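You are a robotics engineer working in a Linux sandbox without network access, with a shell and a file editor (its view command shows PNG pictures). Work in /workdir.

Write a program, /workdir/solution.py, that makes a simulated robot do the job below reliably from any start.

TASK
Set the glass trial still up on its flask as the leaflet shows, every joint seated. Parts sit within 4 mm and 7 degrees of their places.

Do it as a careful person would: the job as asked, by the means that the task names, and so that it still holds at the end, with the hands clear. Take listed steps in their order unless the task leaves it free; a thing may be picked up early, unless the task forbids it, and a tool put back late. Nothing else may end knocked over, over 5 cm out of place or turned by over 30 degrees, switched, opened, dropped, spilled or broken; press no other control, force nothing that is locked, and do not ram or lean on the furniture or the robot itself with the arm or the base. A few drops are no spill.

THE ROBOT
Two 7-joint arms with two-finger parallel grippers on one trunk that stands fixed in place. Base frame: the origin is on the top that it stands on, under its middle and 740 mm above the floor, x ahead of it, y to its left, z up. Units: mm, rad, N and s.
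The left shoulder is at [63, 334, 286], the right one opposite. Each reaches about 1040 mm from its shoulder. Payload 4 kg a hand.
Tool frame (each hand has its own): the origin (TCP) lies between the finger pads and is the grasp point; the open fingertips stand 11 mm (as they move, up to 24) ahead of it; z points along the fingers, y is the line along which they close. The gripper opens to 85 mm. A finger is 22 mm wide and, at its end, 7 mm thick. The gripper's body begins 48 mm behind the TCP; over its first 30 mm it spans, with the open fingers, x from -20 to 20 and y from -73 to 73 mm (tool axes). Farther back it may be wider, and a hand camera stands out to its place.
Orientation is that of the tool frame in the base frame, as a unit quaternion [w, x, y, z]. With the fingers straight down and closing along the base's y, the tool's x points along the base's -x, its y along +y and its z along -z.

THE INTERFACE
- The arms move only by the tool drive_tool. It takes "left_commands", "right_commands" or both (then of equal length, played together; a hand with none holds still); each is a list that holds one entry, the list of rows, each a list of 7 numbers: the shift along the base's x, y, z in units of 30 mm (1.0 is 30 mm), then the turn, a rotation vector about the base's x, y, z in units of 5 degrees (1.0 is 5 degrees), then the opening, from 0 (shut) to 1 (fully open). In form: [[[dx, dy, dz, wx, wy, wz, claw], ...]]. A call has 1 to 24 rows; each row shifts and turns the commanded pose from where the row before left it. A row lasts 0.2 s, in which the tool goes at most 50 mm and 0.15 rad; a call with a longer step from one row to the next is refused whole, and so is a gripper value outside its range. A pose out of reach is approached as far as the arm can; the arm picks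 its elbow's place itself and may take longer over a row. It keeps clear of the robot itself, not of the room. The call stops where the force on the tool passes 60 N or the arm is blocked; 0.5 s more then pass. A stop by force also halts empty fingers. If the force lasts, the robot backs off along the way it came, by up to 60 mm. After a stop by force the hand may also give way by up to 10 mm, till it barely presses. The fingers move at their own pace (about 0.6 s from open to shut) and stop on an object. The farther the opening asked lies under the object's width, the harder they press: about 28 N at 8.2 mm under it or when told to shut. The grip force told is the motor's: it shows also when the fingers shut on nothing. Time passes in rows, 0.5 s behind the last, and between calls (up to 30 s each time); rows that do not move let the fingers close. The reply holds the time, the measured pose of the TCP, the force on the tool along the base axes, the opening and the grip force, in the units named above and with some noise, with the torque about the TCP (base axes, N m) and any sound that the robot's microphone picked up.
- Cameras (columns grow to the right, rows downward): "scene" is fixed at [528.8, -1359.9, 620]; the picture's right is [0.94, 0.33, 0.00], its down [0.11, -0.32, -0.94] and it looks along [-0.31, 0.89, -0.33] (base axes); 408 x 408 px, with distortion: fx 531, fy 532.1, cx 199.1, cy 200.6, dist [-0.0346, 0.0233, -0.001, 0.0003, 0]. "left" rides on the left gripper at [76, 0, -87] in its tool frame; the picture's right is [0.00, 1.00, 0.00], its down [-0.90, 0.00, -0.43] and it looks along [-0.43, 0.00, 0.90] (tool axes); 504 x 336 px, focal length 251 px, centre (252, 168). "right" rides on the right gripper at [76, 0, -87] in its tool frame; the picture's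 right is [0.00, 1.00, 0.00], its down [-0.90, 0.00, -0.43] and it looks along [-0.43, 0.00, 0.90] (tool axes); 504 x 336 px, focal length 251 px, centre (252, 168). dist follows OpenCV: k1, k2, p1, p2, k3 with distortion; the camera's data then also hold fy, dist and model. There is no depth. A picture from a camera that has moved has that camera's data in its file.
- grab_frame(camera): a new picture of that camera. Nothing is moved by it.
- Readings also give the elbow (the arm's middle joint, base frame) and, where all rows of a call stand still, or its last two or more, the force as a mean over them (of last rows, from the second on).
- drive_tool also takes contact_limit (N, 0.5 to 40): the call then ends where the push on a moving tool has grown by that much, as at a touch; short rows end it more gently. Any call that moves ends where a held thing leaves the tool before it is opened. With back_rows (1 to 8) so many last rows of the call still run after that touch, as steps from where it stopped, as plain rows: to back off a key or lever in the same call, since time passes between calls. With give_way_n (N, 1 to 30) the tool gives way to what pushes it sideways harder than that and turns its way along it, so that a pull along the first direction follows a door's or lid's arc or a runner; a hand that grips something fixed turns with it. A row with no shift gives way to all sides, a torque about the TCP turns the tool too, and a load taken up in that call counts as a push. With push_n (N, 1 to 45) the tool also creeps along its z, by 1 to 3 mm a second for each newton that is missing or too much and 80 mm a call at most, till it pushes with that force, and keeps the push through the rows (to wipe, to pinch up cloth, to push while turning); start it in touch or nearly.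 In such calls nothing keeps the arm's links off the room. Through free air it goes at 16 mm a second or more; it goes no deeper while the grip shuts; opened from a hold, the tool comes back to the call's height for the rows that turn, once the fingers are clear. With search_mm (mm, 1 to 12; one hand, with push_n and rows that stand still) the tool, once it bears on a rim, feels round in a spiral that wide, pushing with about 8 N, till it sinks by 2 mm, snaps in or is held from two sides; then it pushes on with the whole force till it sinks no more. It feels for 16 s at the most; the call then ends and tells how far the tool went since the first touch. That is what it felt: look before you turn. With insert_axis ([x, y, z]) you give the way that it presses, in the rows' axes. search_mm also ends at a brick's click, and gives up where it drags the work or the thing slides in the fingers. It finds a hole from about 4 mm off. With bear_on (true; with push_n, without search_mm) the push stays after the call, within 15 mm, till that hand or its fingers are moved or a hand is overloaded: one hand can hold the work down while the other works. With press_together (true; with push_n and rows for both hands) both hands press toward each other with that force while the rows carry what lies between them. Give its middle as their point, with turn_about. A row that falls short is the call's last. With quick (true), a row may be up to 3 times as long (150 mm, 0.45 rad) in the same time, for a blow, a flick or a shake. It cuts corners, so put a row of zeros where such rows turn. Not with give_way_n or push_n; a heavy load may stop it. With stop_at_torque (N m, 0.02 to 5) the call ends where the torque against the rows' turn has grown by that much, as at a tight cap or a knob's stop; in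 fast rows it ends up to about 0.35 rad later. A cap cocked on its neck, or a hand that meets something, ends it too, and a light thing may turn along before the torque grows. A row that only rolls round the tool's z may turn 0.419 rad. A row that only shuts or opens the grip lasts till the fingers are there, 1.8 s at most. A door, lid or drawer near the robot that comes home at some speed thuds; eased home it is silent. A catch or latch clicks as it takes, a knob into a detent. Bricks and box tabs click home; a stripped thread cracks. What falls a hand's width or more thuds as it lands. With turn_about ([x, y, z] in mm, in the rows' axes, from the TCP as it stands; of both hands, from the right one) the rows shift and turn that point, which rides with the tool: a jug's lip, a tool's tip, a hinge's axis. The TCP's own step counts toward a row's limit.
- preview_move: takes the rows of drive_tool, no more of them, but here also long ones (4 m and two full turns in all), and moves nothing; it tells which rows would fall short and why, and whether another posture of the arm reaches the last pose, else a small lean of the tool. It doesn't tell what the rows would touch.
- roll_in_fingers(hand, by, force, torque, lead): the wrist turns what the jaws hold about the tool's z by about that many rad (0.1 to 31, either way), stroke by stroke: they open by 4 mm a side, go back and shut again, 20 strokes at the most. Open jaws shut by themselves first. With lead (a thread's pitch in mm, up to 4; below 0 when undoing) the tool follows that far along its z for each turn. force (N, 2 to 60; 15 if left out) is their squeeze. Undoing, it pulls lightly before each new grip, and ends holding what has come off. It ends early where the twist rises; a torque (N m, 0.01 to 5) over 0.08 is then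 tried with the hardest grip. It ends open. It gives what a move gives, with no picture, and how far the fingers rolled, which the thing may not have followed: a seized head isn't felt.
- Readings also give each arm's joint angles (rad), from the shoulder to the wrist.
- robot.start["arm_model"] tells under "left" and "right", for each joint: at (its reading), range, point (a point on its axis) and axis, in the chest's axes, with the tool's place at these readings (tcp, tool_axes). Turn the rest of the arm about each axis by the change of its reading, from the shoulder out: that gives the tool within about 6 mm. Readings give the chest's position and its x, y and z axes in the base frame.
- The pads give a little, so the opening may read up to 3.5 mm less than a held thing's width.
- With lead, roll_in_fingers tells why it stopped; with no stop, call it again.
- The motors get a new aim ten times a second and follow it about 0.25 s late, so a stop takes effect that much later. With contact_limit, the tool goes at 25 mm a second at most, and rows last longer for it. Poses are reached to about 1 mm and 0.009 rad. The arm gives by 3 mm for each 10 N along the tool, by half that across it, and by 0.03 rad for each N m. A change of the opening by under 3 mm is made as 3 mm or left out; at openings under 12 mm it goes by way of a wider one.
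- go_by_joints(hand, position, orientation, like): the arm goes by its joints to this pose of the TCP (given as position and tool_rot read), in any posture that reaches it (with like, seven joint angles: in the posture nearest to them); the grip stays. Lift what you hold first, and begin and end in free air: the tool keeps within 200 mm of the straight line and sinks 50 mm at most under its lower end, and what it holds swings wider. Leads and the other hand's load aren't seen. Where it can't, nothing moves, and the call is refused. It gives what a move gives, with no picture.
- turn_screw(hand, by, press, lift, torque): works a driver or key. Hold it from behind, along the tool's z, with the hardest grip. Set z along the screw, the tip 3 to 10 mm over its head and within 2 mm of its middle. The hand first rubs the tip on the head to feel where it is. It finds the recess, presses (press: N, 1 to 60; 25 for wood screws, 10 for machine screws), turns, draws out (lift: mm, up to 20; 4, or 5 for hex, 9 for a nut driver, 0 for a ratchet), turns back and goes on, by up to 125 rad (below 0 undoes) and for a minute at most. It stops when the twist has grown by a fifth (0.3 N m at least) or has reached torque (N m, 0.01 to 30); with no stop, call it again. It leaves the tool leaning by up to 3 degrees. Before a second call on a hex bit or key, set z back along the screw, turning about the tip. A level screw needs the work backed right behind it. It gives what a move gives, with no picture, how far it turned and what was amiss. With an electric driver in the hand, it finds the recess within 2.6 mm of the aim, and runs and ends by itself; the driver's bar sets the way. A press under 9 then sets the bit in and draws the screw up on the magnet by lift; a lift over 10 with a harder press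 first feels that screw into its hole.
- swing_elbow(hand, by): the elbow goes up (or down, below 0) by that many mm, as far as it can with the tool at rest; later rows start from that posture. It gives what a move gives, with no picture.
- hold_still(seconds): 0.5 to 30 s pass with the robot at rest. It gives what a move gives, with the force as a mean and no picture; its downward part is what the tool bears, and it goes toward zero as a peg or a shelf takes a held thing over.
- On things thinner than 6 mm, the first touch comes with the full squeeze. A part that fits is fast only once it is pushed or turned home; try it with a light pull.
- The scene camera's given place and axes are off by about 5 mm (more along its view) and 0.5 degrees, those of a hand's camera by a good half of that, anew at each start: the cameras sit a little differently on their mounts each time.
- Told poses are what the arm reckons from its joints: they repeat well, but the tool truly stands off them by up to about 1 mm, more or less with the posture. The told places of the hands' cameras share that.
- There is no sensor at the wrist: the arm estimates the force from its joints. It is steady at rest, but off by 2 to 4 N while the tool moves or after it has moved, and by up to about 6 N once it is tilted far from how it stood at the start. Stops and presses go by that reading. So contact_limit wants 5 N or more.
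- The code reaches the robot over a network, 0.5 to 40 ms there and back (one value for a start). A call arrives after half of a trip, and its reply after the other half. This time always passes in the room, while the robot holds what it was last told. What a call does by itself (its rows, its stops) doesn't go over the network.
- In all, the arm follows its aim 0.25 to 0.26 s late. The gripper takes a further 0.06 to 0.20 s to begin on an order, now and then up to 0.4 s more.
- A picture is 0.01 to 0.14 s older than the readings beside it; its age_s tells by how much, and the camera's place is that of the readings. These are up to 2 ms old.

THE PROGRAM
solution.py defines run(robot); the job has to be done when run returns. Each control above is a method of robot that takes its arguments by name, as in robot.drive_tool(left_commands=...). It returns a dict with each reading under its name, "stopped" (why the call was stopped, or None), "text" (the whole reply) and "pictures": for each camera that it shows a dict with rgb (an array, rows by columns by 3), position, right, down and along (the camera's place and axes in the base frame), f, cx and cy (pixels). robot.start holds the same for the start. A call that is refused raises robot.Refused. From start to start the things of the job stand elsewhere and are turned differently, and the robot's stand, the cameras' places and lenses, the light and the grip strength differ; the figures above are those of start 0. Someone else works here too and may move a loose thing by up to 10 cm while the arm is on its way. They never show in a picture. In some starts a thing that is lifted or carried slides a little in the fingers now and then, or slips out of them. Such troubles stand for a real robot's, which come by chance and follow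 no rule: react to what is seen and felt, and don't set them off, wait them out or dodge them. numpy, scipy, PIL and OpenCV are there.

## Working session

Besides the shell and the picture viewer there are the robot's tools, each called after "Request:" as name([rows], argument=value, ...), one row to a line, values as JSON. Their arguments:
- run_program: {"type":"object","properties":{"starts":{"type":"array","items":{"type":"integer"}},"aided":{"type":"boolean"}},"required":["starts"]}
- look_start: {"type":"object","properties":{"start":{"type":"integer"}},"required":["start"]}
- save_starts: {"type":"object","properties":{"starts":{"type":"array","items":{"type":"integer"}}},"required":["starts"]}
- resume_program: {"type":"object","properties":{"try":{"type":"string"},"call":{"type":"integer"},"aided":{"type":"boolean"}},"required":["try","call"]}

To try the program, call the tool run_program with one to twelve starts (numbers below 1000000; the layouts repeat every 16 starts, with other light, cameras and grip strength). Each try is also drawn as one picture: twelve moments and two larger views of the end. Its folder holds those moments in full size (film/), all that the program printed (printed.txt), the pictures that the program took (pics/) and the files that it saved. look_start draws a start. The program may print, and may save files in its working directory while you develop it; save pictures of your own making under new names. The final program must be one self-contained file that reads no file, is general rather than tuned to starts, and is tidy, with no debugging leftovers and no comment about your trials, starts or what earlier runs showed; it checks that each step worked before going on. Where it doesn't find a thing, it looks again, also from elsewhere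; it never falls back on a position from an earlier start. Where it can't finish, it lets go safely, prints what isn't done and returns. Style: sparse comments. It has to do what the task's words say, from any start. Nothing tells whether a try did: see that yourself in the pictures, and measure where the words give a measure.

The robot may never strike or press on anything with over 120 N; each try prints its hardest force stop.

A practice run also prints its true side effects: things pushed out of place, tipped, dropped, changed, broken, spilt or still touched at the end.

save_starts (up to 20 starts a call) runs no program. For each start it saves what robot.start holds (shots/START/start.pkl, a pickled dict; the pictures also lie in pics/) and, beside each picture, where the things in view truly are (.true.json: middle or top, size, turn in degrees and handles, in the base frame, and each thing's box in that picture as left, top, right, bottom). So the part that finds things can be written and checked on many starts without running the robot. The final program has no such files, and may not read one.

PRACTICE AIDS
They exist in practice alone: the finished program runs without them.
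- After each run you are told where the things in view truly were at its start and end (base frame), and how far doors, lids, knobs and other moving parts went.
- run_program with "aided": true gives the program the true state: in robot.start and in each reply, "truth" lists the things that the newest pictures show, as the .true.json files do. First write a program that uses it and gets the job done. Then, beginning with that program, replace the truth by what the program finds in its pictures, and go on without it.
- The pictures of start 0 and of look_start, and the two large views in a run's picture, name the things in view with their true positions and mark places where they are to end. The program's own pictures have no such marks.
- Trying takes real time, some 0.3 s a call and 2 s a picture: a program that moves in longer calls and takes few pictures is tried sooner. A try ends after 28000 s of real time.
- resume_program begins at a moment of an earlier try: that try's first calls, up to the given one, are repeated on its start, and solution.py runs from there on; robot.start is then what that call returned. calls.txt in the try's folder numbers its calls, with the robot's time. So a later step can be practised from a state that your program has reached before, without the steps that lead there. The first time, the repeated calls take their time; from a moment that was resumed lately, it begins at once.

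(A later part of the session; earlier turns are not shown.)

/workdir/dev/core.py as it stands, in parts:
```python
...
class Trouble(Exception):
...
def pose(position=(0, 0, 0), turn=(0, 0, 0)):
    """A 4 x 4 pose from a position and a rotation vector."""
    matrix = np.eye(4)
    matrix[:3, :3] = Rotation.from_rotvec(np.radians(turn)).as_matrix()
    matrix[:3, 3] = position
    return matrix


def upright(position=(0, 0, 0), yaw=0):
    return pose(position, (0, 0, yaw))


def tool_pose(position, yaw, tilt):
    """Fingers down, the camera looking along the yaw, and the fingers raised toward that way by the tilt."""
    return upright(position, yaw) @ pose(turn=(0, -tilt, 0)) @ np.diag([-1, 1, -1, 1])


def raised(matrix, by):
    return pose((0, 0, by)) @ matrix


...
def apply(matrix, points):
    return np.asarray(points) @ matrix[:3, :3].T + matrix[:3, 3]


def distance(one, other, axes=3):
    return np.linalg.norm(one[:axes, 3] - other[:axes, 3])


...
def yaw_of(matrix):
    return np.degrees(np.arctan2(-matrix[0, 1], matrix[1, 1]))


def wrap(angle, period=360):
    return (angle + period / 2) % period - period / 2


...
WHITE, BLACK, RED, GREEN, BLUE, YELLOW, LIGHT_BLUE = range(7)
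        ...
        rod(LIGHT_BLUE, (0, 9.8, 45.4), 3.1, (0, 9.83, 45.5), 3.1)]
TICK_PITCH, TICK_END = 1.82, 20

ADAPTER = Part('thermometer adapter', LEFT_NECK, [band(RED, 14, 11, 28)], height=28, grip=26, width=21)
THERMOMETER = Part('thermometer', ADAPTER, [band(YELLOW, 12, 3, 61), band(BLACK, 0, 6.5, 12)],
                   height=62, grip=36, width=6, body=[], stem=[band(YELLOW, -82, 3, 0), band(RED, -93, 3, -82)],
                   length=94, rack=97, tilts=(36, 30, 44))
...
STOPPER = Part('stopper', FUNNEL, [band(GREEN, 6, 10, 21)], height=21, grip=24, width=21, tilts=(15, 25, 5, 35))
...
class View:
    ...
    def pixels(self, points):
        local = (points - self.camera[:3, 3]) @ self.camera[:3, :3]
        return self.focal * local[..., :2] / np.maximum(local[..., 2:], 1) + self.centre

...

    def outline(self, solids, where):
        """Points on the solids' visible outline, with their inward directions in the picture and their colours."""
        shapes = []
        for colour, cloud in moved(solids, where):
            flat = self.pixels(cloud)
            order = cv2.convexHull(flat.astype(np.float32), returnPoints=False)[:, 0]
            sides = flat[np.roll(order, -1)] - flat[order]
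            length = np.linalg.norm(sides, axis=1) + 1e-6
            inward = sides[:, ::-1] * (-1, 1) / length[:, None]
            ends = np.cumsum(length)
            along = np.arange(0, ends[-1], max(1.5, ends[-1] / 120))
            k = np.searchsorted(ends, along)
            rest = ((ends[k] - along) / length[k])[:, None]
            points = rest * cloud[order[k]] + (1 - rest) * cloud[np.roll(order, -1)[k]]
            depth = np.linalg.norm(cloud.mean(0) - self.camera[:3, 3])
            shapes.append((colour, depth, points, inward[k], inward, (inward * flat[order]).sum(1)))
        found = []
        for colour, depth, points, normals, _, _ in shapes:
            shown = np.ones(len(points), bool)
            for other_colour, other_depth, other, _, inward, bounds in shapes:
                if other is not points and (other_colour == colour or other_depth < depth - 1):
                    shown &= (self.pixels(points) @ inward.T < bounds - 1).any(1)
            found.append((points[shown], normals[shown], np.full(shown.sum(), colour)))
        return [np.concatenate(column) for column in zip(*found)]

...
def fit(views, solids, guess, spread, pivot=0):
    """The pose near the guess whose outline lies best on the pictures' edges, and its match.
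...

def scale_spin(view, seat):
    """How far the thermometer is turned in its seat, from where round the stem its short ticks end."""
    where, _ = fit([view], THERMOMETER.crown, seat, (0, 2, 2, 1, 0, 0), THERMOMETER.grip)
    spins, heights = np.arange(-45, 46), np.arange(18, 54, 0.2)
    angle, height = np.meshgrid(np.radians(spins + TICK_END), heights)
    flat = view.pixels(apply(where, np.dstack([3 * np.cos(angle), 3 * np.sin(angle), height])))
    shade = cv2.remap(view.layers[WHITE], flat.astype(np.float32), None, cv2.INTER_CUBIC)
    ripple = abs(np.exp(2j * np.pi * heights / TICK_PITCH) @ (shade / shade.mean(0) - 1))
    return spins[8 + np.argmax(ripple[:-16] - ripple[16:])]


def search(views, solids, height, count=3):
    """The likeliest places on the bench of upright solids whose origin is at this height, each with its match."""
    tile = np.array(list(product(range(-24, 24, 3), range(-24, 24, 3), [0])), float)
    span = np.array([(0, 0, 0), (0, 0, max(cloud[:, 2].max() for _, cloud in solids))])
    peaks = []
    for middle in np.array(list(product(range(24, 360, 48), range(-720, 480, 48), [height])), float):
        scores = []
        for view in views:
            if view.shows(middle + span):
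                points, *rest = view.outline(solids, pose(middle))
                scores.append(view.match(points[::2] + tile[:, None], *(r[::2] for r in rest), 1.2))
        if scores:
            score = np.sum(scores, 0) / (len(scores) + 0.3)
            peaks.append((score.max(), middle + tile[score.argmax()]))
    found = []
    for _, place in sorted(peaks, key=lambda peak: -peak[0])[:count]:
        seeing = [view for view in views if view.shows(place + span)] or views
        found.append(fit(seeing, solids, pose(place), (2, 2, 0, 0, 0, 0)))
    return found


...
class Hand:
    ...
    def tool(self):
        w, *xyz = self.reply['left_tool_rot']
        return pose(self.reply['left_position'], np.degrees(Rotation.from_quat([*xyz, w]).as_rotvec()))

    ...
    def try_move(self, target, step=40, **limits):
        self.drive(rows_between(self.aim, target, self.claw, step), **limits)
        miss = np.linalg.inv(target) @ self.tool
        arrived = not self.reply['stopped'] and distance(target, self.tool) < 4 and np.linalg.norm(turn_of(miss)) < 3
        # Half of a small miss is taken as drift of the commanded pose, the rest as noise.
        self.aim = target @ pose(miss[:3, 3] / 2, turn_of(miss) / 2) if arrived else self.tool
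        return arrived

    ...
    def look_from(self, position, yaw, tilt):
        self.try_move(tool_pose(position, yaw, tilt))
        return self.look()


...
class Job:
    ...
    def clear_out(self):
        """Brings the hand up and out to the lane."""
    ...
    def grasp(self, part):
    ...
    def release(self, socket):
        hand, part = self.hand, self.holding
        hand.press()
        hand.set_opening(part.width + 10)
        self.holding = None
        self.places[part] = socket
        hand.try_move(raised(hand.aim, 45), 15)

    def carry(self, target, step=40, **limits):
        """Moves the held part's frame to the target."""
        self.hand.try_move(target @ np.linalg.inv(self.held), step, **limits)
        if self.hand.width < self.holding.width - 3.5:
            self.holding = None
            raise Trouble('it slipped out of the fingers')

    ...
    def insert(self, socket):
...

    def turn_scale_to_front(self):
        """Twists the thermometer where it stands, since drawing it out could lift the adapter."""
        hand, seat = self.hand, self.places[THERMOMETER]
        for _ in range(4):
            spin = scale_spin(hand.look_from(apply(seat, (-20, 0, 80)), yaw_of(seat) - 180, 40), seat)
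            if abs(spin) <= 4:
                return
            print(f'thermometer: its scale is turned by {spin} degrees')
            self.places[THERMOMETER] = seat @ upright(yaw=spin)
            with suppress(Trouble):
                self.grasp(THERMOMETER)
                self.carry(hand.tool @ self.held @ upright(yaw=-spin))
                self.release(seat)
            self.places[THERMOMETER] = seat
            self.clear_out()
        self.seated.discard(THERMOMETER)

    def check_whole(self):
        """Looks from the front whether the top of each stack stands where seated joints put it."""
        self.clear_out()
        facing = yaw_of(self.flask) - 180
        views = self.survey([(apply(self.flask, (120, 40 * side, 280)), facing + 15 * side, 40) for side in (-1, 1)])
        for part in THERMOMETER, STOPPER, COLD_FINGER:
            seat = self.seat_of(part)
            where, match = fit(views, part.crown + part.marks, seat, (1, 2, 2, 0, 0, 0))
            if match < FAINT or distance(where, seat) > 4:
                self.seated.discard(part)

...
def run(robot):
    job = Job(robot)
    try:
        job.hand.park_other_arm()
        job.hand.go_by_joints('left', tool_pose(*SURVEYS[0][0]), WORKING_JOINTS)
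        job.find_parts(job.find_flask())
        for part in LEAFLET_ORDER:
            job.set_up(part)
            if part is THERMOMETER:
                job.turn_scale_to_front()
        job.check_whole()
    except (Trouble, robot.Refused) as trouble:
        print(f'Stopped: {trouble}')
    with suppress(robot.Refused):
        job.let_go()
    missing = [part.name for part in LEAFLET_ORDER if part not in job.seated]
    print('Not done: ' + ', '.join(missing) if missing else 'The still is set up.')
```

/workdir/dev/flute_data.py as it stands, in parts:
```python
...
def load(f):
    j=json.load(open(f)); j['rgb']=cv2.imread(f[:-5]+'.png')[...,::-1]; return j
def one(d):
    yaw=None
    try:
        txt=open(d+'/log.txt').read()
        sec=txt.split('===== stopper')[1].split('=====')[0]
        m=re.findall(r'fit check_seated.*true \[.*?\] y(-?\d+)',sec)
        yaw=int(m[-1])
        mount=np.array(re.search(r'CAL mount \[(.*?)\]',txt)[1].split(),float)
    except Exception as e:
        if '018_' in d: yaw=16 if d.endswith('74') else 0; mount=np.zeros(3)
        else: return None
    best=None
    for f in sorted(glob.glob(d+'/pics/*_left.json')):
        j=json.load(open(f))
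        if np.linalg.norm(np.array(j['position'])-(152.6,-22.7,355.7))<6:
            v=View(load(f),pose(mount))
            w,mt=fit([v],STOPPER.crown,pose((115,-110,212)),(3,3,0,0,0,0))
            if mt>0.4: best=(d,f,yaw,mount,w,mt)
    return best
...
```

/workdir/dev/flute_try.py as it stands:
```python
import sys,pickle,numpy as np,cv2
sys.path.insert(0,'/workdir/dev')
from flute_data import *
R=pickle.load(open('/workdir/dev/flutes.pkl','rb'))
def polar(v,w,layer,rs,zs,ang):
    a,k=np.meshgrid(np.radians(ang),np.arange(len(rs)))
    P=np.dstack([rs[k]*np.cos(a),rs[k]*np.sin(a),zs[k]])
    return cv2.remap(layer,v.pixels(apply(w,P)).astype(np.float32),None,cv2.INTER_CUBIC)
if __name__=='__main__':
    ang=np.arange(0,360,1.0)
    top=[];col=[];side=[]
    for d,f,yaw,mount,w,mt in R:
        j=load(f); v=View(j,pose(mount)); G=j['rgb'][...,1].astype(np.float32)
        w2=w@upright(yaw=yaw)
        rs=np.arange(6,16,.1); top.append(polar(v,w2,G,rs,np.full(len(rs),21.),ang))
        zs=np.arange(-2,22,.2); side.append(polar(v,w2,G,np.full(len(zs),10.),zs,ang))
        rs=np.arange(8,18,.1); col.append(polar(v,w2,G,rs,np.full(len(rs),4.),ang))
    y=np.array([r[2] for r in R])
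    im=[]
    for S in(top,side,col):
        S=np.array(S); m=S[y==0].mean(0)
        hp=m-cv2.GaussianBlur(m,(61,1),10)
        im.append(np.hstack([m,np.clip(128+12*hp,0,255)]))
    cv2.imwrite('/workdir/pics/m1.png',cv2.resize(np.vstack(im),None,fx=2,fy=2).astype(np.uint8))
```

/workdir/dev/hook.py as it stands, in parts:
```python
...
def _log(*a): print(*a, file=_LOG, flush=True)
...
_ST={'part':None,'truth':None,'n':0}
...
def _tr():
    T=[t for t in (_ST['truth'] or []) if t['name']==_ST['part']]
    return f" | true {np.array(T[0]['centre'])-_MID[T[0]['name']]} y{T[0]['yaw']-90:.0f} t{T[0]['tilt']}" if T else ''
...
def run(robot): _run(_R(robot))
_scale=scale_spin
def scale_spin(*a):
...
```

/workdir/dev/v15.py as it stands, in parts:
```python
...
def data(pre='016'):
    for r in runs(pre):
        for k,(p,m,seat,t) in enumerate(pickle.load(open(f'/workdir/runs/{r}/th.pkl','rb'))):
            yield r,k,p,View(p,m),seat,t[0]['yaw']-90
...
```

View /workdir/pics/m1.png

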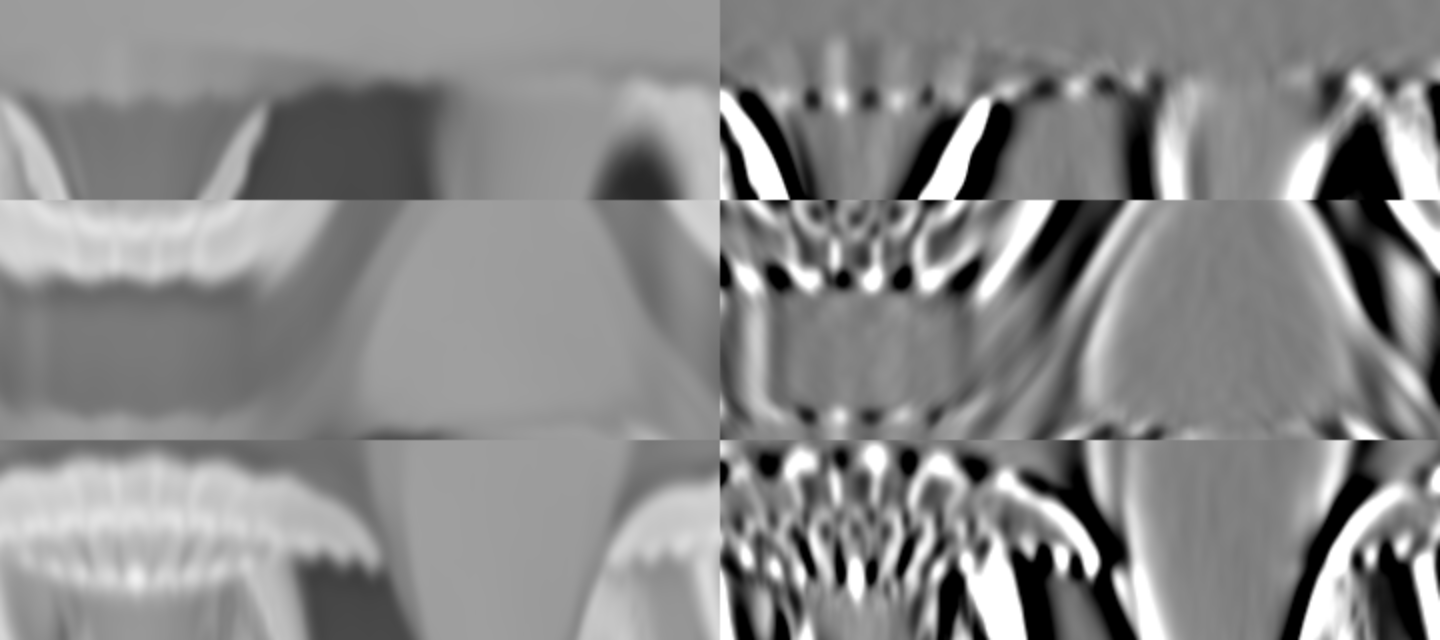

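```bash
cd /workdir && cat > dev/flute_try2.py <<'E'
import sys,pickle,numpy as np,cv2
sys.path.insert(0,'/workdir/dev')
from flute_try import *
V=[(View(load(f),pose(mount)),w,yaw) for d,f,yaw,mount,w,mt in R]
y=np.array([v[2] for v in V])
def est(v,w,z,layer,a0,half,r0=10,dr=1.2):
    facing=np.degrees(np.arctan2(*(v.camera[:3,3]-w[:3,3])[1::-1]))
    ang=facing+a0+np.arange(-half,half+.1,1.)
    rs=r0+np.arange(-dr,dr+.01,.2)
    s=polar(v,w,v.layers[layer],rs,np.full(len(rs),float(z)),ang).mean(0)
    s=s-np.polyval(np.polyfit(ang,s,4),ang)
    return (s*np.hanning(len(s)))@np.exp(12j*np.radians(ang))/len(s)
for name,a in dict(bot=(6,GREEN,0,75),botW=(6,BLACK,0,75),bot60=(6,GREEN,0,60),bot90=(6,GREEN,0,90),topnear=(21,GREEN,0,75),topfar=(21,GREEN,180,105),b7=(7,GREEN,0,75),b5=(5,GREEN,0,75)).items():
    c=np.array([est(v,w,*a) for v,w,_ in V])
    c0=c*np.exp(-12j*np.radians(y)); ref=np.angle((c0/abs(c0)).mean())
    e=np.degrees(np.angle(c0*np.exp(-1j*ref)))/12
    print(name,'ref %.1f amp %.2f sd %.1f max %.1f'%(np.degrees(ref)/12,abs(c).mean(),e.std(),abs(e).max()),np.round(e[abs(y)>3],1))
E
python3 dev/flute_try2.py
```

```text
bot ref -0.2 amp 0.55 sd 0.9 max 2.7 [ 0.3  1.8  0.2 -0.4  0.1  0.8  0.6 -0.5]
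botW ref -0.2 amp 2.19 sd 1.2 max 3.0 [ 0.2  1.4  0.9 -0.8  0.2  0.7 -0.  -1. ]
bot60 ref -0.3 amp 0.55 sd 1.0 max 3.7 [ 0.5  1.9  0.3 -0.5  0.2  1.   0.3 -0.5]
bot90 ref -0.2 amp 0.54 sd 0.8 max 2.2 [ 0.3  1.6  0.  -0.4  0.1  0.7  0.7 -0.5]
topnear ref -0.9 amp 0.17 sd 3.6 max 12.6 [ 0.7  5.9 -5.5  3.8 -1.6  0.4 -2.6 -0.2]
topfar ref 0.5 amp 0.26 sd 3.0 max 11.2 [ 3.2  2.6  1.7 -1.4  6.4 11.2  1.6 -3. ]
b7 ref -0.3 amp 0.51 sd 0.9 max 2.2 [ 0.3  1.2  0.5 -0.8  0.2  1.   1.3 -0.5]
b5 ref -0.2 amp 0.44 sd 1.1 max 3.7 [ 0.3  2.3  0.5 -0.1  0.   0.9 -0.3 -0.4]
```

```bash
cd /workdir && cat dev/e9.py; cat dev/b.sh; for f in runs/017_*/log.txt; do echo $f $(grep "    scale" $f | sed -E 's/ *scale (-?[0-9]+).* y(-?[0-9]+) t.*/\1:\2/'); done
```

```text
_ins=Job.insert; _cs=Job.check_seated; _k=[0]
def _insert(s,socket):
    x=int(s.hand.robot.start['left_position'][0]*10); g=np.random.default_rng(x)
    if s.holding is THERMOMETER:
        socket=socket@upright(yaw=g.uniform(7,24)*g.choice([-1,1]))
    _ins(s,socket)
def _check(s,part):
    _cs(s,part)
    if part is THERMOMETER and int(s.hand.robot.start['left_position'][0]*10)%3==0 and not _k[0]:
        _k[0]=1; raise Trouble('INJECTED askew')
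Job.insert=_insert; Job.check_seated=_check
cd /workdir; cat dev/core.py dev/hook.py > solution.py; python3 -m py_compile solution.py && echo built
runs/017_start60/log.txt -25:-23 5:5 -1:0
runs/017_start61/log.txt 9:8 -3:-2
runs/017_start62/log.txt -11:-10 4:5
runs/017_start63/log.txt -24:-23 0:4
runs/017_start64/log.txt -23:-19 3:4
runs/017_start65/log.txt 37:43 9:6 -4:-3
runs/017_start66/log.txt 24:20 -1:-4
runs/017_start67/log.txt 31:27 -4:-4
runs/017_start68/log.txt 7:6 -1:0
runs/017_start69/log.txt -11:-12 -2:-1
runs/017_start70/log.txt 13:10 -3:-3
runs/017_start71/log.txt -24:-23 2:1
```

```bash
cd /workdir && cat > dev/scale_data.py <<'E'
import sys,glob,re,json,pickle,cv2,numpy as np
sys.path.insert(0,'/workdir/dev')
from core import *
from flute_data import load
out=[]
for d in sorted(glob.glob('/workdir/runs/017_start*'))+sorted(glob.glob('/workdir/runs/018_start*')):
    fs=[f for f in sorted(glob.glob(d+'/pics/*_left.json')) if np.linalg.norm(np.array(json.load(open(f))['position'])-(209,-190,262))<9]
    if '017_' in d:
        txt=open(d+'/log.txt').read()
        ys=[int(y) for y in re.findall(r'    scale.* y(-?\d+) t',txt)]
        mount=np.array(re.search(r'CAL mount \[(.*?)\]',txt)[1].split(),float)
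    else:
        ys=[None]*(len(fs)-1)+[{'79':5,'81':-2}.get(d[-2:],0)]; mount=np.zeros(3)
    print(d[-11:],len(fs),ys)
    out+=[(d,f,y,mount) for f,y in zip(fs,ys)]
pickle.dump(out,open('/workdir/dev/scales.pkl','wb'))
ims=[]
for d,f,y,m in [o for o in out if o[0][-2:] in('79','80','81','72','74')]:
    i=load(f)['rgb'][...,::-1][40:190,228:276]
    i=cv2.resize(np.ascontiguousarray(i),None,fx=3,fy=5,interpolation=cv2.INTER_CUBIC); cv2.putText(i,f'{d[-2:]} {y}',(2,14),0,.5,(0,255,255),1); ims.append(i)
cv2.imwrite('/workdir/pics/m1.png',np.hstack(ims))
E
python3 dev/scale_data.py
```

```text
017_start60 3 [-23, 5, 0]
017_start61 2 [8, -2]
017_start62 2 [-10, 5]
017_start63 2 [-23, 4]
017_start64 2 [-19, 4]
017_start65 3 [43, 6, -3]
017_start66 2 [20, -4]
017_start67 2 [27, -4]
017_start68 2 [6, 0]
017_start69 2 [-12, -1]
017_start70 2 [10, -3]
017_start71 2 [-23, 1]
018_start72 1 [0]
018_start73 1 [0]
018_start74 2 [None, 0]
018_start75 1 [0]
018_start76 1 [0]
018_start77 1 [0]
018_start78 1 [0]
018_start79 2 [None, 5]
018_start80 3 [None, None, 0]
018_start81 2 [None, -2]
018_start82 1 [0]
018_start83 1 [0]
```

View /workdir/pics/m1.png

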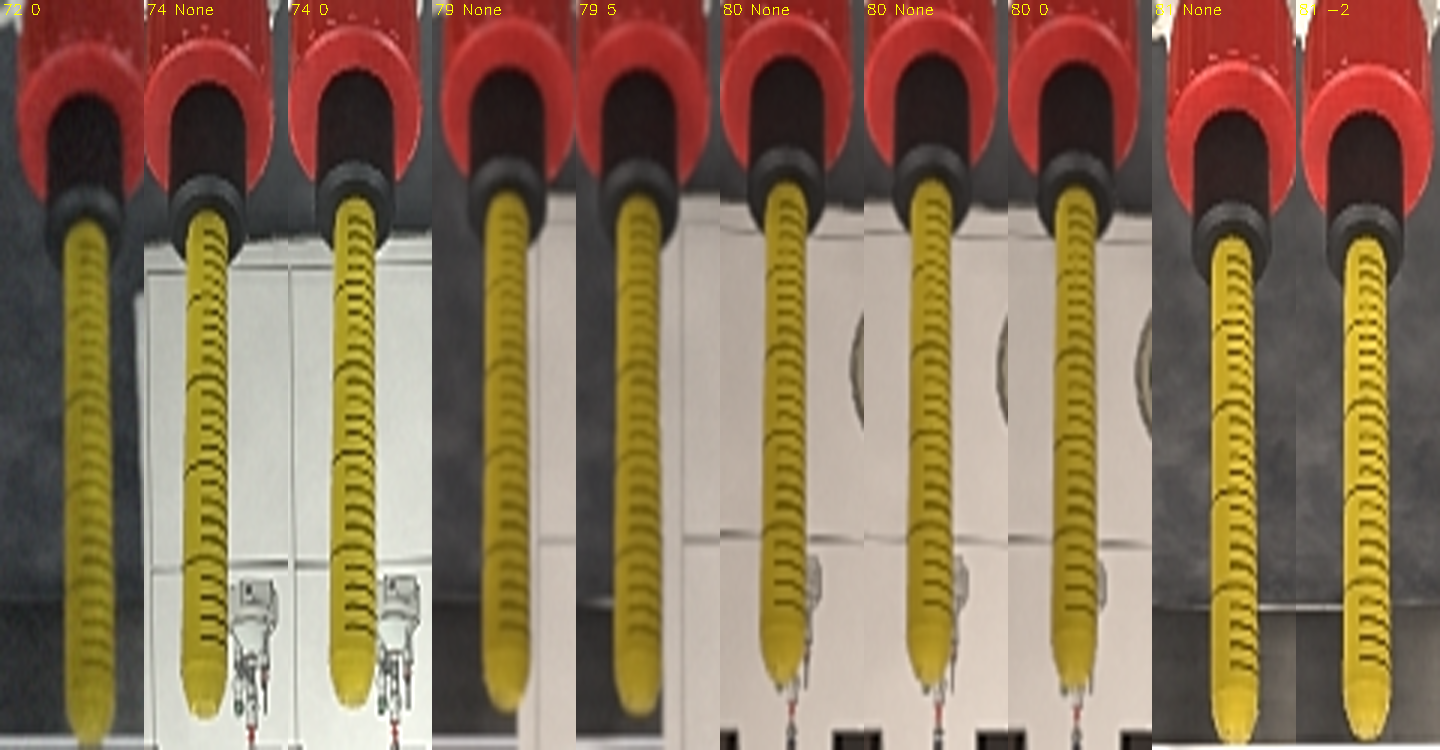

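```bash
cd /workdir && cp dev/core.py dev/core_v3.py && python3 - <<'E'
s=open('dev/core.py').read()
old=s[s.index('def scale_spin'):s.index('def search(')]
new='''def scale_spin(view, seat):
    """How far the thermometer is turned in its seat, from where round the stem its short ticks end."""
    where, _ = fit([view], THERMOMETER.crown, seat, (0, 2, 2, 1, 0, 0), THERMOMETER.grip)
    spins, heights = np.arange(-45, 46), np.arange(18, 54, 0.2)
    shade = view.sample(WHITE, where, 3, np.radians(spins + TICK_END), heights[:, None])
    ripple = abs(np.exp(2j * np.pi * heights / TICK_PITCH) @ (shade / shade.mean(0) - 1))
    return spins[8 + np.argmax(ripple[:-16] - ripple[16:])]


def flute_spin(view, seat):
    """How far the stopper is turned in its seat, from the flutes at the foot of its knob."""
    where, _ = fit([view], STOPPER.crown, seat, (2, 2, 1, 0, 0, 0))
    x, y, _ = apply(np.linalg.inv(where), view.camera[:3, 3])
    angles = np.arctan2(y, x) + np.radians(np.arange(-90, 91))
    tint = view.sample(GREEN, where, np.linspace(8.8, 11.2, 13)[:, None], angles, 6.5).mean(0)
    ripple = (tint - np.polyval(np.polyfit(angles, tint, 4), angles)) * np.hanning(len(angles))
    return np.angle(ripple @ np.exp(1j * FLUTES * angles), deg=True) / FLUTES


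SPIN_GAUGES = {THERMOMETER: scale_spin, STOPPER: flute_spin}


'''
s=s.replace(old,new)
s=s.replace("TICK_PITCH, TICK_END = 1.82, 20\n","TICK_PITCH, TICK_END, FLUTES = 1.82, 20, 12\n")
s=s.replace('''    def outline(self, solids, where):''','''    def sample(self, colour, where, radius, angle, height):
        """The strength of a colour on a grid of points round a pose's axis."""
        points = np.dstack(np.broadcast_arrays(radius * np.cos(angle), radius * np.sin(angle), height))
        flat = self.pixels(apply(where, points))
        return cv2.remap(self.layers[colour], flat.astype(np.float32), None, cv2.INTER_CUBIC)

    def outline(self, solids, where):''')
old=s[s.index('    def turn_scale_to_front'):s.index('    def check_whole')]
new='''    def square_up(self, part):
        """Twists a round part where it stands, since drawing it out could lift the part under it."""
        hand, seat = self.hand, self.places[part]
        for _ in range(4):
            spin = SPIN_GAUGES[part](hand.look_from(apply(seat, (-20, 30, 80)), yaw_of(seat) - 180, 40), seat)
            if abs(spin) <= 4:
                return
            print(f'{part.name}: it is turned by {spin:.0f} degrees')
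            self.places[part] = seat @ upright(yaw=spin)
            with suppress(Trouble):
                self.grasp(part)
                self.carry(hand.tool @ self.held @ upright(yaw=-spin))
                self.release(seat)
            self.places[part] = seat
            self.clear_out()
        self.seated.discard(part)

'''
s=s.replace(old,new)
s=s.replace('''            if part is THERMOMETER:
                job.turn_scale_to_front()
''','''            if part in SPIN_GAUGES:
                job.square_up(part)
''')
open('dev/core.py','w').write(s)
h=open('dev/hook.py').read()
h=h[:h.index('_scale=scale_spin')]+'''def _gauge(f):
    def _g(*a):
        r=f(*a); _log('    scale',round(float(r)),_tr()); return r
    return _g
for _p in list(SPIN_GAUGES): SPIN_GAUGES[_p]=_gauge(SPIN_GAUGES[_p])
'''
open('dev/hook.py','w').write(h)
E
cat > dev/e10.py <<'E'

import pickle as _pk
_DATA=[]
def _true(name): return [t for t in _ST['truth'] if t['name']==name]
def _square(s,part):
    hand,seat=s.hand,s.places[part]
    g=np.random.default_rng(int(hand.robot.start['left_position'][0]*10)); now=0
    for k in range(4):
        for st in [(-20,0,80),(-20,30,80),(-20,-30,80),(-35,25,80)]:
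            hand.try_move(tool_pose(apply(seat,st),yaw_of(seat)-180,40))
            r=hand.robot.grab_frame(camera='left')
            t=_true(part.name); u=_true(part.seat.name)
            _DATA.append(dict(part=part.name,st=st,k=k,want=now,pic=r['pictures']['left'],mount=hand.mount,seat=seat,yaw=t[0]['yaw']-90 if t else None,under=u[0]['yaw']-90 if u else None,miss=distance(hand.tool,pose(apply(seat,st)))))
        if k==3: break
        to=g.uniform(-13,13) if k<2 else 0
        s.places[part]=seat@upright(yaw=now)
        with suppress(Trouble):
            s.grasp(part); s.carry(hand.tool@s.held@upright(yaw=to-now)); s.release(seat); now=to
        s.places[part]=seat; s.clear_out()
    _pk.dump(_DATA,open('data.pkl','wb'))
    if part is STOPPER: raise Trouble('end of experiment')
Job.square_up=_square
E
cat dev/core.py dev/hook.py dev/e10.py > solution.py && python3 -m py_compile solution.py && echo ok
```

```text
ok
```

Request:
run_program(starts=[79,80,72,74,62,63,64,66], aided=true)

```text
start 79: the program ran to its end; ended at 309 s after 265 calls; force stops 0; side effects: none; picture: runs/019_start79/film.png
truly, at the start (base frame, mm): packed column middle [165.0, 137.0, 66.0], turned 90.0 degrees; still head middle [171.0, -371.0, 68.0], turned 90.0 degrees; cold finger middle [165.0, 5.0, 51.0], turned 90.0 degrees; thermometer adapter middle [165.0, 71.0, 52.0], turned 90.0 degrees; thermometer middle [165.0, -502.0, 81.0], turned 90.0 degrees; feed funnel middle [166.0, -437.0, 76.0], turned 90.0 degrees; stopper middle [165.0, -305.0, 49.0], turned 90.0 degrees
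truly, at the end (base frame, mm): packed column middle [165.0, 137.0, 66.0], turned 90.0 degrees; still head middle [171.0, -371.0, 68.0], turned 90.0 degrees; cold finger middle [165.0, 5.0, 51.0], turned 90.0 degrees; thermometer adapter middle [116.0, -190.0, 138.0], turned 91.0 degrees; thermometer middle [116.0, -191.0, 148.0], turned 89.0 degrees; feed funnel middle [116.0, -110.0, 162.0], turned 91.0 degrees; stopper middle [115.0, -110.0, 211.0], turned 90.0 degrees; trial still leaflet middle [-154.0, -407.0, 133.0], turned 90.0 degrees
Stopped: end of experiment
Not done: packed column, still head, cold finger

start 80: the program ran to its end; ended at 310 s after 265 calls; force stops 0; side effects: none; picture: runs/019_start80/film.png
truly, at the start (base frame, mm): packed column middle [165.0, 137.0, 66.0], turned 90.0 degrees; still head middle [171.0, -371.0, 68.0], turned 90.0 degrees; cold finger middle [165.0, 5.0, 51.0], turned 90.0 degrees; thermometer adapter middle [165.0, 71.0, 52.0], turned 90.0 degrees; thermometer middle [165.0, -502.0, 81.0], turned 90.0 degrees; feed funnel middle [166.0, -437.0, 76.0], turned 90.0 degrees; stopper middle [165.0, -305.0, 49.0], turned 90.0 degrees
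truly, at the end (base frame, mm): packed column middle [165.0, 137.0, 66.0], turned 90.0 degrees; still head middle [171.0, -371.0, 68.0], turned 90.0 degrees; cold finger middle [165.0, 5.0, 51.0], turned 90.0 degrees; thermometer adapter middle [116.0, -191.0, 138.0], turned 90.0 degrees; thermometer middle [116.0, -191.0, 148.0], turned 90.0 degrees; feed funnel middle [117.0, -110.0, 162.0], turned 90.0 degrees; stopper middle [115.0, -111.0, 211.0], turned 89.0 degrees; trial still leaflet middle [-173.0, -340.0, 133.0], turned 87.0 degrees
Stopped: end of experiment
Not done: packed column, still head, cold finger

start 72: the program ran to its end; ended at 296 s after 265 calls; force stops 0; side effects: none; picture: runs/019_start72/film.png
truly, at the start (base frame, mm): packed column middle [165.0, 137.0, 66.0], turned 90.0 degrees; still head middle [171.0, -371.0, 68.0], turned 90.0 degrees; cold finger middle [165.0, 5.0, 51.0], turned 90.0 degrees; thermometer adapter middle [165.0, 71.0, 52.0], turned 90.0 degrees; thermometer middle [165.0, -502.0, 81.0], turned 90.0 degrees; feed funnel middle [167.0, -437.0, 76.0], turned 90.0 degrees; stopper middle [165.0, -305.0, 49.0], turned 90.0 degrees
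truly, at the end (base frame, mm): packed column middle [165.0, 137.0, 66.0], turned 90.0 degrees; still head middle [171.0, -371.0, 68.0], turned 90.0 degrees; cold finger middle [165.0, 5.0, 51.0], turned 90.0 degrees; thermometer adapter middle [116.0, -190.0, 138.0], turned 90.0 degrees; thermometer middle [116.0, -189.0, 148.0], turned 91.0 degrees; feed funnel middle [116.0, -110.0, 162.0], turned 92.0 degrees; stopper middle [115.0, -111.0, 211.0], turned 90.0 degrees; trial still leaflet middle [-164.0, -445.0, 133.0], turned 98.0 degrees
Stopped: end of experiment
Not done: packed column, still head, cold finger

start 74: the program ran to its end; ended at 296 s after 265 calls; force stops 0; side effects: none; picture: runs/019_start74/film.png
truly, at the start (base frame, mm): packed column middle [165.0, 137.0, 66.0], turned 90.0 degrees; still head middle [171.0, -371.0, 68.0], turned 90.0 degrees; cold finger middle [165.0, 5.0, 51.0], turned 90.0 degrees; thermometer adapter middle [165.0, 71.0, 52.0], turned 90.0 degrees; thermometer middle [165.0, -502.0, 81.0], turned 90.0 degrees; feed funnel middle [166.0, -437.0, 76.0], turned 90.0 degrees; stopper middle [165.0, -305.0, 49.0], turned 90.0 degrees
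truly, at the end (base frame, mm): packed column middle [165.0, 137.0, 66.0], turned 90.0 degrees; still head middle [171.0, -371.0, 68.0], turned 90.0 degrees; cold finger middle [165.0, 5.0, 51.0], turned 90.0 degrees; thermometer adapter middle [116.0, -191.0, 138.0], turned 90.0 degrees; thermometer middle [116.0, -191.0, 148.0], turned 102.0 degrees; feed funnel middle [117.0, -110.0, 162.0], turned 89.0 degrees; stopper middle [115.0, -111.0, 211.0], turned 90.0 degrees; trial still leaflet middle [-168.0, -361.0, 133.0], turned 92.0 degrees
Stopped: end of experiment
Not done: packed column, still head, cold finger

start 62: the program ran to its end; ended at 296 s after 265 calls; force stops 0; side effects: none; picture: runs/019_start62/film.png
truly, at the start (base frame, mm): packed column middle [165.0, 137.0, 66.0], turned 90.0 degrees; still head middle [171.0, -371.0, 68.0], turned 90.0 degrees; cold finger middle [165.0, 5.0, 51.0], turned 90.0 degrees; thermometer adapter middle [165.0, 71.0, 52.0], turned 90.0 degrees; thermometer middle [165.0, -502.0, 81.0], turned 90.0 degrees; feed funnel middle [166.0, -437.0, 76.0], turned 90.0 degrees; stopper middle [165.0, -305.0, 49.0], turned 90.0 degrees
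truly, at the end (base frame, mm): packed column middle [165.0, 137.0, 66.0], turned 90.0 degrees; still head middle [171.0, -371.0, 68.0], turned 90.0 degrees; cold finger middle [165.0, 5.0, 51.0], turned 90.0 degrees; thermometer adapter middle [116.0, -191.0, 138.0], turned 90.0 degrees; thermometer middle [116.0, -191.0, 148.0], turned 90.0 degrees; feed funnel middle [116.0, -110.0, 162.0], turned 94.0 degrees; stopper middle [115.0, -111.0, 211.0], turned 90.0 degrees; trial still leaflet middle [-166.0, -432.0, 133.0], turned 85.0 degrees
Stopped: end of experiment
Not done: packed column, still head, cold finger

start 63: the program ran to its end; ended at 312 s after 265 calls; force stops 0; side effects: none; picture: runs/019_start63/film.png
truly, at the start (base frame, mm): packed column middle [165.0, 137.0, 66.0], turned 90.0 degrees; still head middle [171.0, -371.0, 68.0], turned 90.0 degrees; cold finger middle [165.0, 5.0, 51.0], turned 90.0 degrees; thermometer adapter middle [165.0, 71.0, 52.0], turned 90.0 degrees; thermometer middle [165.0, -502.0, 81.0], turned 90.0 degrees; feed funnel middle [166.0, -437.0, 76.0], turned 90.0 degrees; stopper middle [165.0, -305.0, 49.0], turned 90.0 degrees
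truly, at the end (base frame, mm): packed column middle [165.0, 137.0, 66.0], turned 90.0 degrees; still head middle [171.0, -371.0, 68.0], turned 90.0 degrees; cold finger middle [165.0, 5.0, 51.0], turned 90.0 degrees; thermometer adapter middle [115.0, -190.0, 138.0], turned 91.0 degrees; thermometer middle [115.0, -190.0, 148.0], turned 90.0 degrees; feed funnel middle [117.0, -110.0, 162.0], turned 93.0 degrees; stopper middle [115.0, -111.0, 211.0], turned 90.0 degrees; trial still leaflet middle [-154.0, -407.0, 133.0], turned 90.0 degrees
Stopped: end of experiment
Not done: packed column, still head, cold finger

start 64: the program ran to its end; ended at 291 s after 265 calls; force stops 0; side effects: none; picture: runs/019_start64/film.png
truly, at the start (base frame, mm): packed column middle [165.0, 137.0, 66.0], turned 90.0 degrees; still head middle [171.0, -371.0, 68.0], turned 90.0 degrees; cold finger middle [165.0, 5.0, 51.0], turned 90.0 degrees; thermometer adapter middle [165.0, 71.0, 52.0], turned 90.0 degrees; feed funnel middle [166.0, -437.0, 76.0], turned 90.0 degrees; stopper middle [165.0, -305.0, 49.0], turned 90.0 degrees
truly, at the end (base frame, mm): packed column middle [165.0, 137.0, 66.0], turned 90.0 degrees; still head middle [171.0, -371.0, 68.0], turned 90.0 degrees; cold finger middle [165.0, 5.0, 51.0], turned 90.0 degrees; thermometer adapter middle [116.0, -191.0, 138.0], turned 90.0 degrees; thermometer middle [116.0, -191.0, 148.0], turned 89.0 degrees; feed funnel middle [116.0, -110.0, 162.0], turned 92.0 degrees; stopper middle [115.0, -111.0, 211.0], turned 90.0 degrees; trial still leaflet middle [-173.0, -340.0, 133.0], turned 87.0 degrees
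Stopped: end of experiment
Not done: packed column, still head, cold finger

start 66: the program ran to its end; ended at 303 s after 265 calls; force stops 0; side effects: none; picture: runs/019_start66/film.png
truly, at the start (base frame, mm): packed column middle [165.0, 137.0, 66.0], turned 90.0 degrees; still head middle [171.0, -371.0, 68.0], turned 90.0 degrees; cold finger middle [165.0, 5.0, 51.0], turned 90.0 degrees; thermometer adapter middle [165.0, 71.0, 52.0], turned 90.0 degrees; stopper middle [165.0, -305.0, 49.0], turned 90.0 degrees
truly, at the end (base frame, mm): packed column middle [165.0, 137.0, 66.0], turned 90.0 degrees; still head middle [171.0, -371.0, 68.0], turned 90.0 degrees; cold finger middle [165.0, 5.0, 51.0], turned 90.0 degrees; thermometer adapter middle [114.0, -190.0, 138.0], turned 90.0 degrees; thermometer middle [113.0, -190.0, 148.0], turned 90.0 degrees; feed funnel middle [116.0, -110.0, 162.0], turned 94.0 degrees; stopper middle [115.0, -111.0, 211.0], turned 91.0 degrees; trial still leaflet middle [-162.0, -324.0, 133.0], turned 86.0 degrees
Stopped: end of experiment
Not done: packed column, still head, cold finger
```

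```bash
cd /workdir && cat > dev/gauge_eval.py <<'E'
import sys,glob,pickle,numpy as np
sys.path.insert(0,'/workdir/dev')
from core import *
E={}
for f in sorted(glob.glob('/workdir/runs/019_*/data.pkl')):
    D=pickle.load(open(f,'rb')); print(f.split('/')[-2],'max miss %.1f'%max(d['miss'] for d in D))
    for part in THERMOMETER,STOPPER:
        o=[]
        for k in range(4):
            L=[d for d in D if d['part']==part.name and d['k']==k]
            r=[SPIN_GAUGES[part](View(d['pic'],d['mount']),d['seat']) for d in L]
            for d,x in zip(L,r): E.setdefault((part.name,d['st']),[]).append(wrap(x-d['yaw'],30 if part is STOPPER else 360))
            o.append(f"want {L[0]['want']:.0f} true {L[0]['yaw']:.0f} under {L[0]['under']:.0f} {np.round(r).astype(int)}")
        print('  ',part.name[:5],' | '.join(o))
for k,e in E.items(): print(k,'mean %.1f sd %.1f max %.1f'%(np.mean(e),np.std(e),np.abs(e).max()))
E
python3 dev/gauge_eval.py
```

```text
019_start62 max miss 1.5
   therm want 0 true 0 under 0 [-1  1  2  0] | want -9 true -9 under 0 [ -8 -10  -8 -10] | want -11 true -11 under 0 [-13 -12 -11 -12] | want 0 true 0 under 0 [0 0 2 1]
   stopp want 0 true 0 under 0 [ 1  0 -1  1] | want -9 true -9 under 0 [-10  -9  -9  -9] | want -11 true -11 under 0 [-11 -10 -11 -12] | want 0 true 0 under 4 [0 0 1 0]
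019_start63 max miss 1.9
   therm want 0 true 0 under 1 [-1  1  1  0] | want -7 true -7 under -1 [-6 -7 -4 -7] | want -11 true -11 under -1 [-14 -11 -11 -12] | want 0 true 0 under 1 [-1  0  2  1]
   stopp want 0 true 0 under 1 [-1  1  0  0] | want -7 true -6 under 1 [-6 -7 -6 -6] | want -11 true -10 under 0 [-11 -10 -10 -11] | want 0 true 0 under 3 [-1  0  0  1]
019_start64 max miss 1.3
   therm want 0 true 0 under 0 [-2 -1  0 -2] | want 6 true 6 under 0 [7 6 4 6] | want 7 true 6 under 0 [5 4 6 5] | want 0 true -1 under 0 [-2 -1 -1 -1]
   stopp want 0 true 0 under 1 [0 0 0 0] | want 6 true 6 under 2 [6 7 6 6] | want 7 true 7 under 2 [7 7 7 7] | want 0 true 0 under 2 [0 1 1 1]
019_start66 max miss 1.6
   therm want 0 true 0 under 0 [0 0 0 0] | want 8 true 8 under 0 [6 9 9 8] | want -6 true -6 under 0 [-5 -5 -6 -6] | want 0 true 0 under 0 [ 1  1 -1  0]
   stopp want 0 true 0 under 2 [-1  0  0  1] | want 8 true 8 under 3 [8 9 8 8] | want -6 true -5 under 3 [-5 -5 -5 -5] | want 0 true 1 under 4 [0 0 2 1]
019_start72 max miss 1.3
   therm want 0 true 0 under 0 [1 0 2 0] | want -8 true -8 under 0 [-9 -8 -7 -9] | want 7 true 7 under 3 [11  8 10  8] | want 0 true 1 under 0 [1 1 4 2]
   stopp want 0 true 0 under -1 [-1  0 -1  1] | want -8 true -8 under -1 [-10  -9  -6 -10] | want 7 true 7 under 2 [7 6 8 7] | want 0 true 0 under 2 [1 0 1 0]
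019_start74 max miss 1.4
   therm want 0 true 11 under 0 [12 12 14 11] | want -7 true 4 under 0 [4 6 7 5] | want -6 true 6 under 0 [7 5 9 7] | want 0 true 12 under 0 [15 13 16 12]
   stopp want 0 true 0 under -1 [1 1 0 1] | want -7 true -6 under -1 [-7 -6 -7 -6] | want -6 true -6 under -1 [-7 -6 -5 -6] | want 0 true 0 under -1 [1 0 1 0]
019_start79 max miss 1.8
   therm want 0 true 0 under 0 [-5 -1  1 -1] | want 4 true 3 under 0 [1 3 3 2] | want -4 true -4 under 0 [-9 -6 -4 -5] | want 0 true -1 under 1 [-6 -2  0 -1]
   stopp want 0 true 0 under 1 [-1  0  1 -1] | want 4 true 4 under 1 [4 3 4 3] | want -4 true -3 under 1 [-4 -3 -3 -4] | want 0 true 0 under 1 [1 0 1 0]
019_start80 max miss 1.4
   therm want 0 true 0 under 0 [ 2 -1  1  1] | want -4 true -3 under 0 [-3 -3 -3 -3] | want 10 true 9 under 1 [12 10 13 10] | want 0 true 0 under 0 [2 1 2 1]
   stopp want 0 true 0 under 1 [0 0 0 0] | want -4 true -4 under 1 [-4 -3 -3 -3] | want 10 true 9 under 2 [ 8  9 10  9] | want 0 true -1 under 0 [ 0  0 -1 -1]
('thermometer', (-20, 0, 80)) mean -0.3 sd 2.2 max 5.0
('thermometer', (-20, 30, 80)) mean 0.0 sd 1.0 max 2.0
('thermometer', (-20, -30, 80)) mean 1.2 sd 1.5 max 4.0
('thermometer', (-35, 25, 80)) mean -0.0 sd 0.8 max 2.0
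('stopper', (-20, 0, 80)) mean -0.3 sd 0.7 max 2.1
('stopper', (-20, 30, 80)) mean 0.1 sd 0.6 max 1.3
('stopper', (-20, -30, 80)) mean 0.3 sd 0.7 max 1.9
('stopper', (-35, 25, 80)) mean 0.0 sd 0.6 max 2.1
```

```bash
cd /workdir && cat > dev/e11.py <<'E'

def _true(name): return [t for t in _ST['truth'] if t['name']==name]
def _square(s,part):
    hand,seat=s.hand,s.places[part]
    now=0; o=[]
    sign=1 if int(hand.robot.start['left_position'][0]*10)%2 else -1
    plan=[(4,14),(4,14),(4,14),(4,-14),(0,14),(0,14),(0,14)] if part is STOPPER else [(4,14),(4,-14),(0,14)]
    for k in range(len(plan)+1):
        hand.look_from(apply(seat,(-20,30,80)),yaw_of(seat)-180,40)
        t=_true(part.name); u=_true(part.seat.name)
        o.append(f"{t[0]['yaw']-90:.0f}/{u[0]['yaw']-90:.0f}/z{t[0]['centre'][2]:.0f}")
        if k==len(plan): break
        lift,by=plan[k]; by*=sign; o.append(f'[L{lift} {by}]')
        s.places[part]=seat@upright(yaw=-by)
        with suppress(Trouble):
            s.grasp(part); w=hand.tool@s.held
            if lift:
                s.carry(raised(w,lift)); s.carry(raised(w,lift)@upright(yaw=by)); s.carry(w@upright(yaw=by),2)
            else: s.carry(w@upright(yaw=by))
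            s.release(seat)
        s.places[part]=seat; s.clear_out()
    print(part.name[:5],*o)
    if part is STOPPER: raise Trouble('end of experiment')
Job.square_up=_square
E
cat dev/core.py dev/hook.py dev/e11.py > solution.py && python3 -m py_compile solution.py && echo ok
```

```text
ok
```

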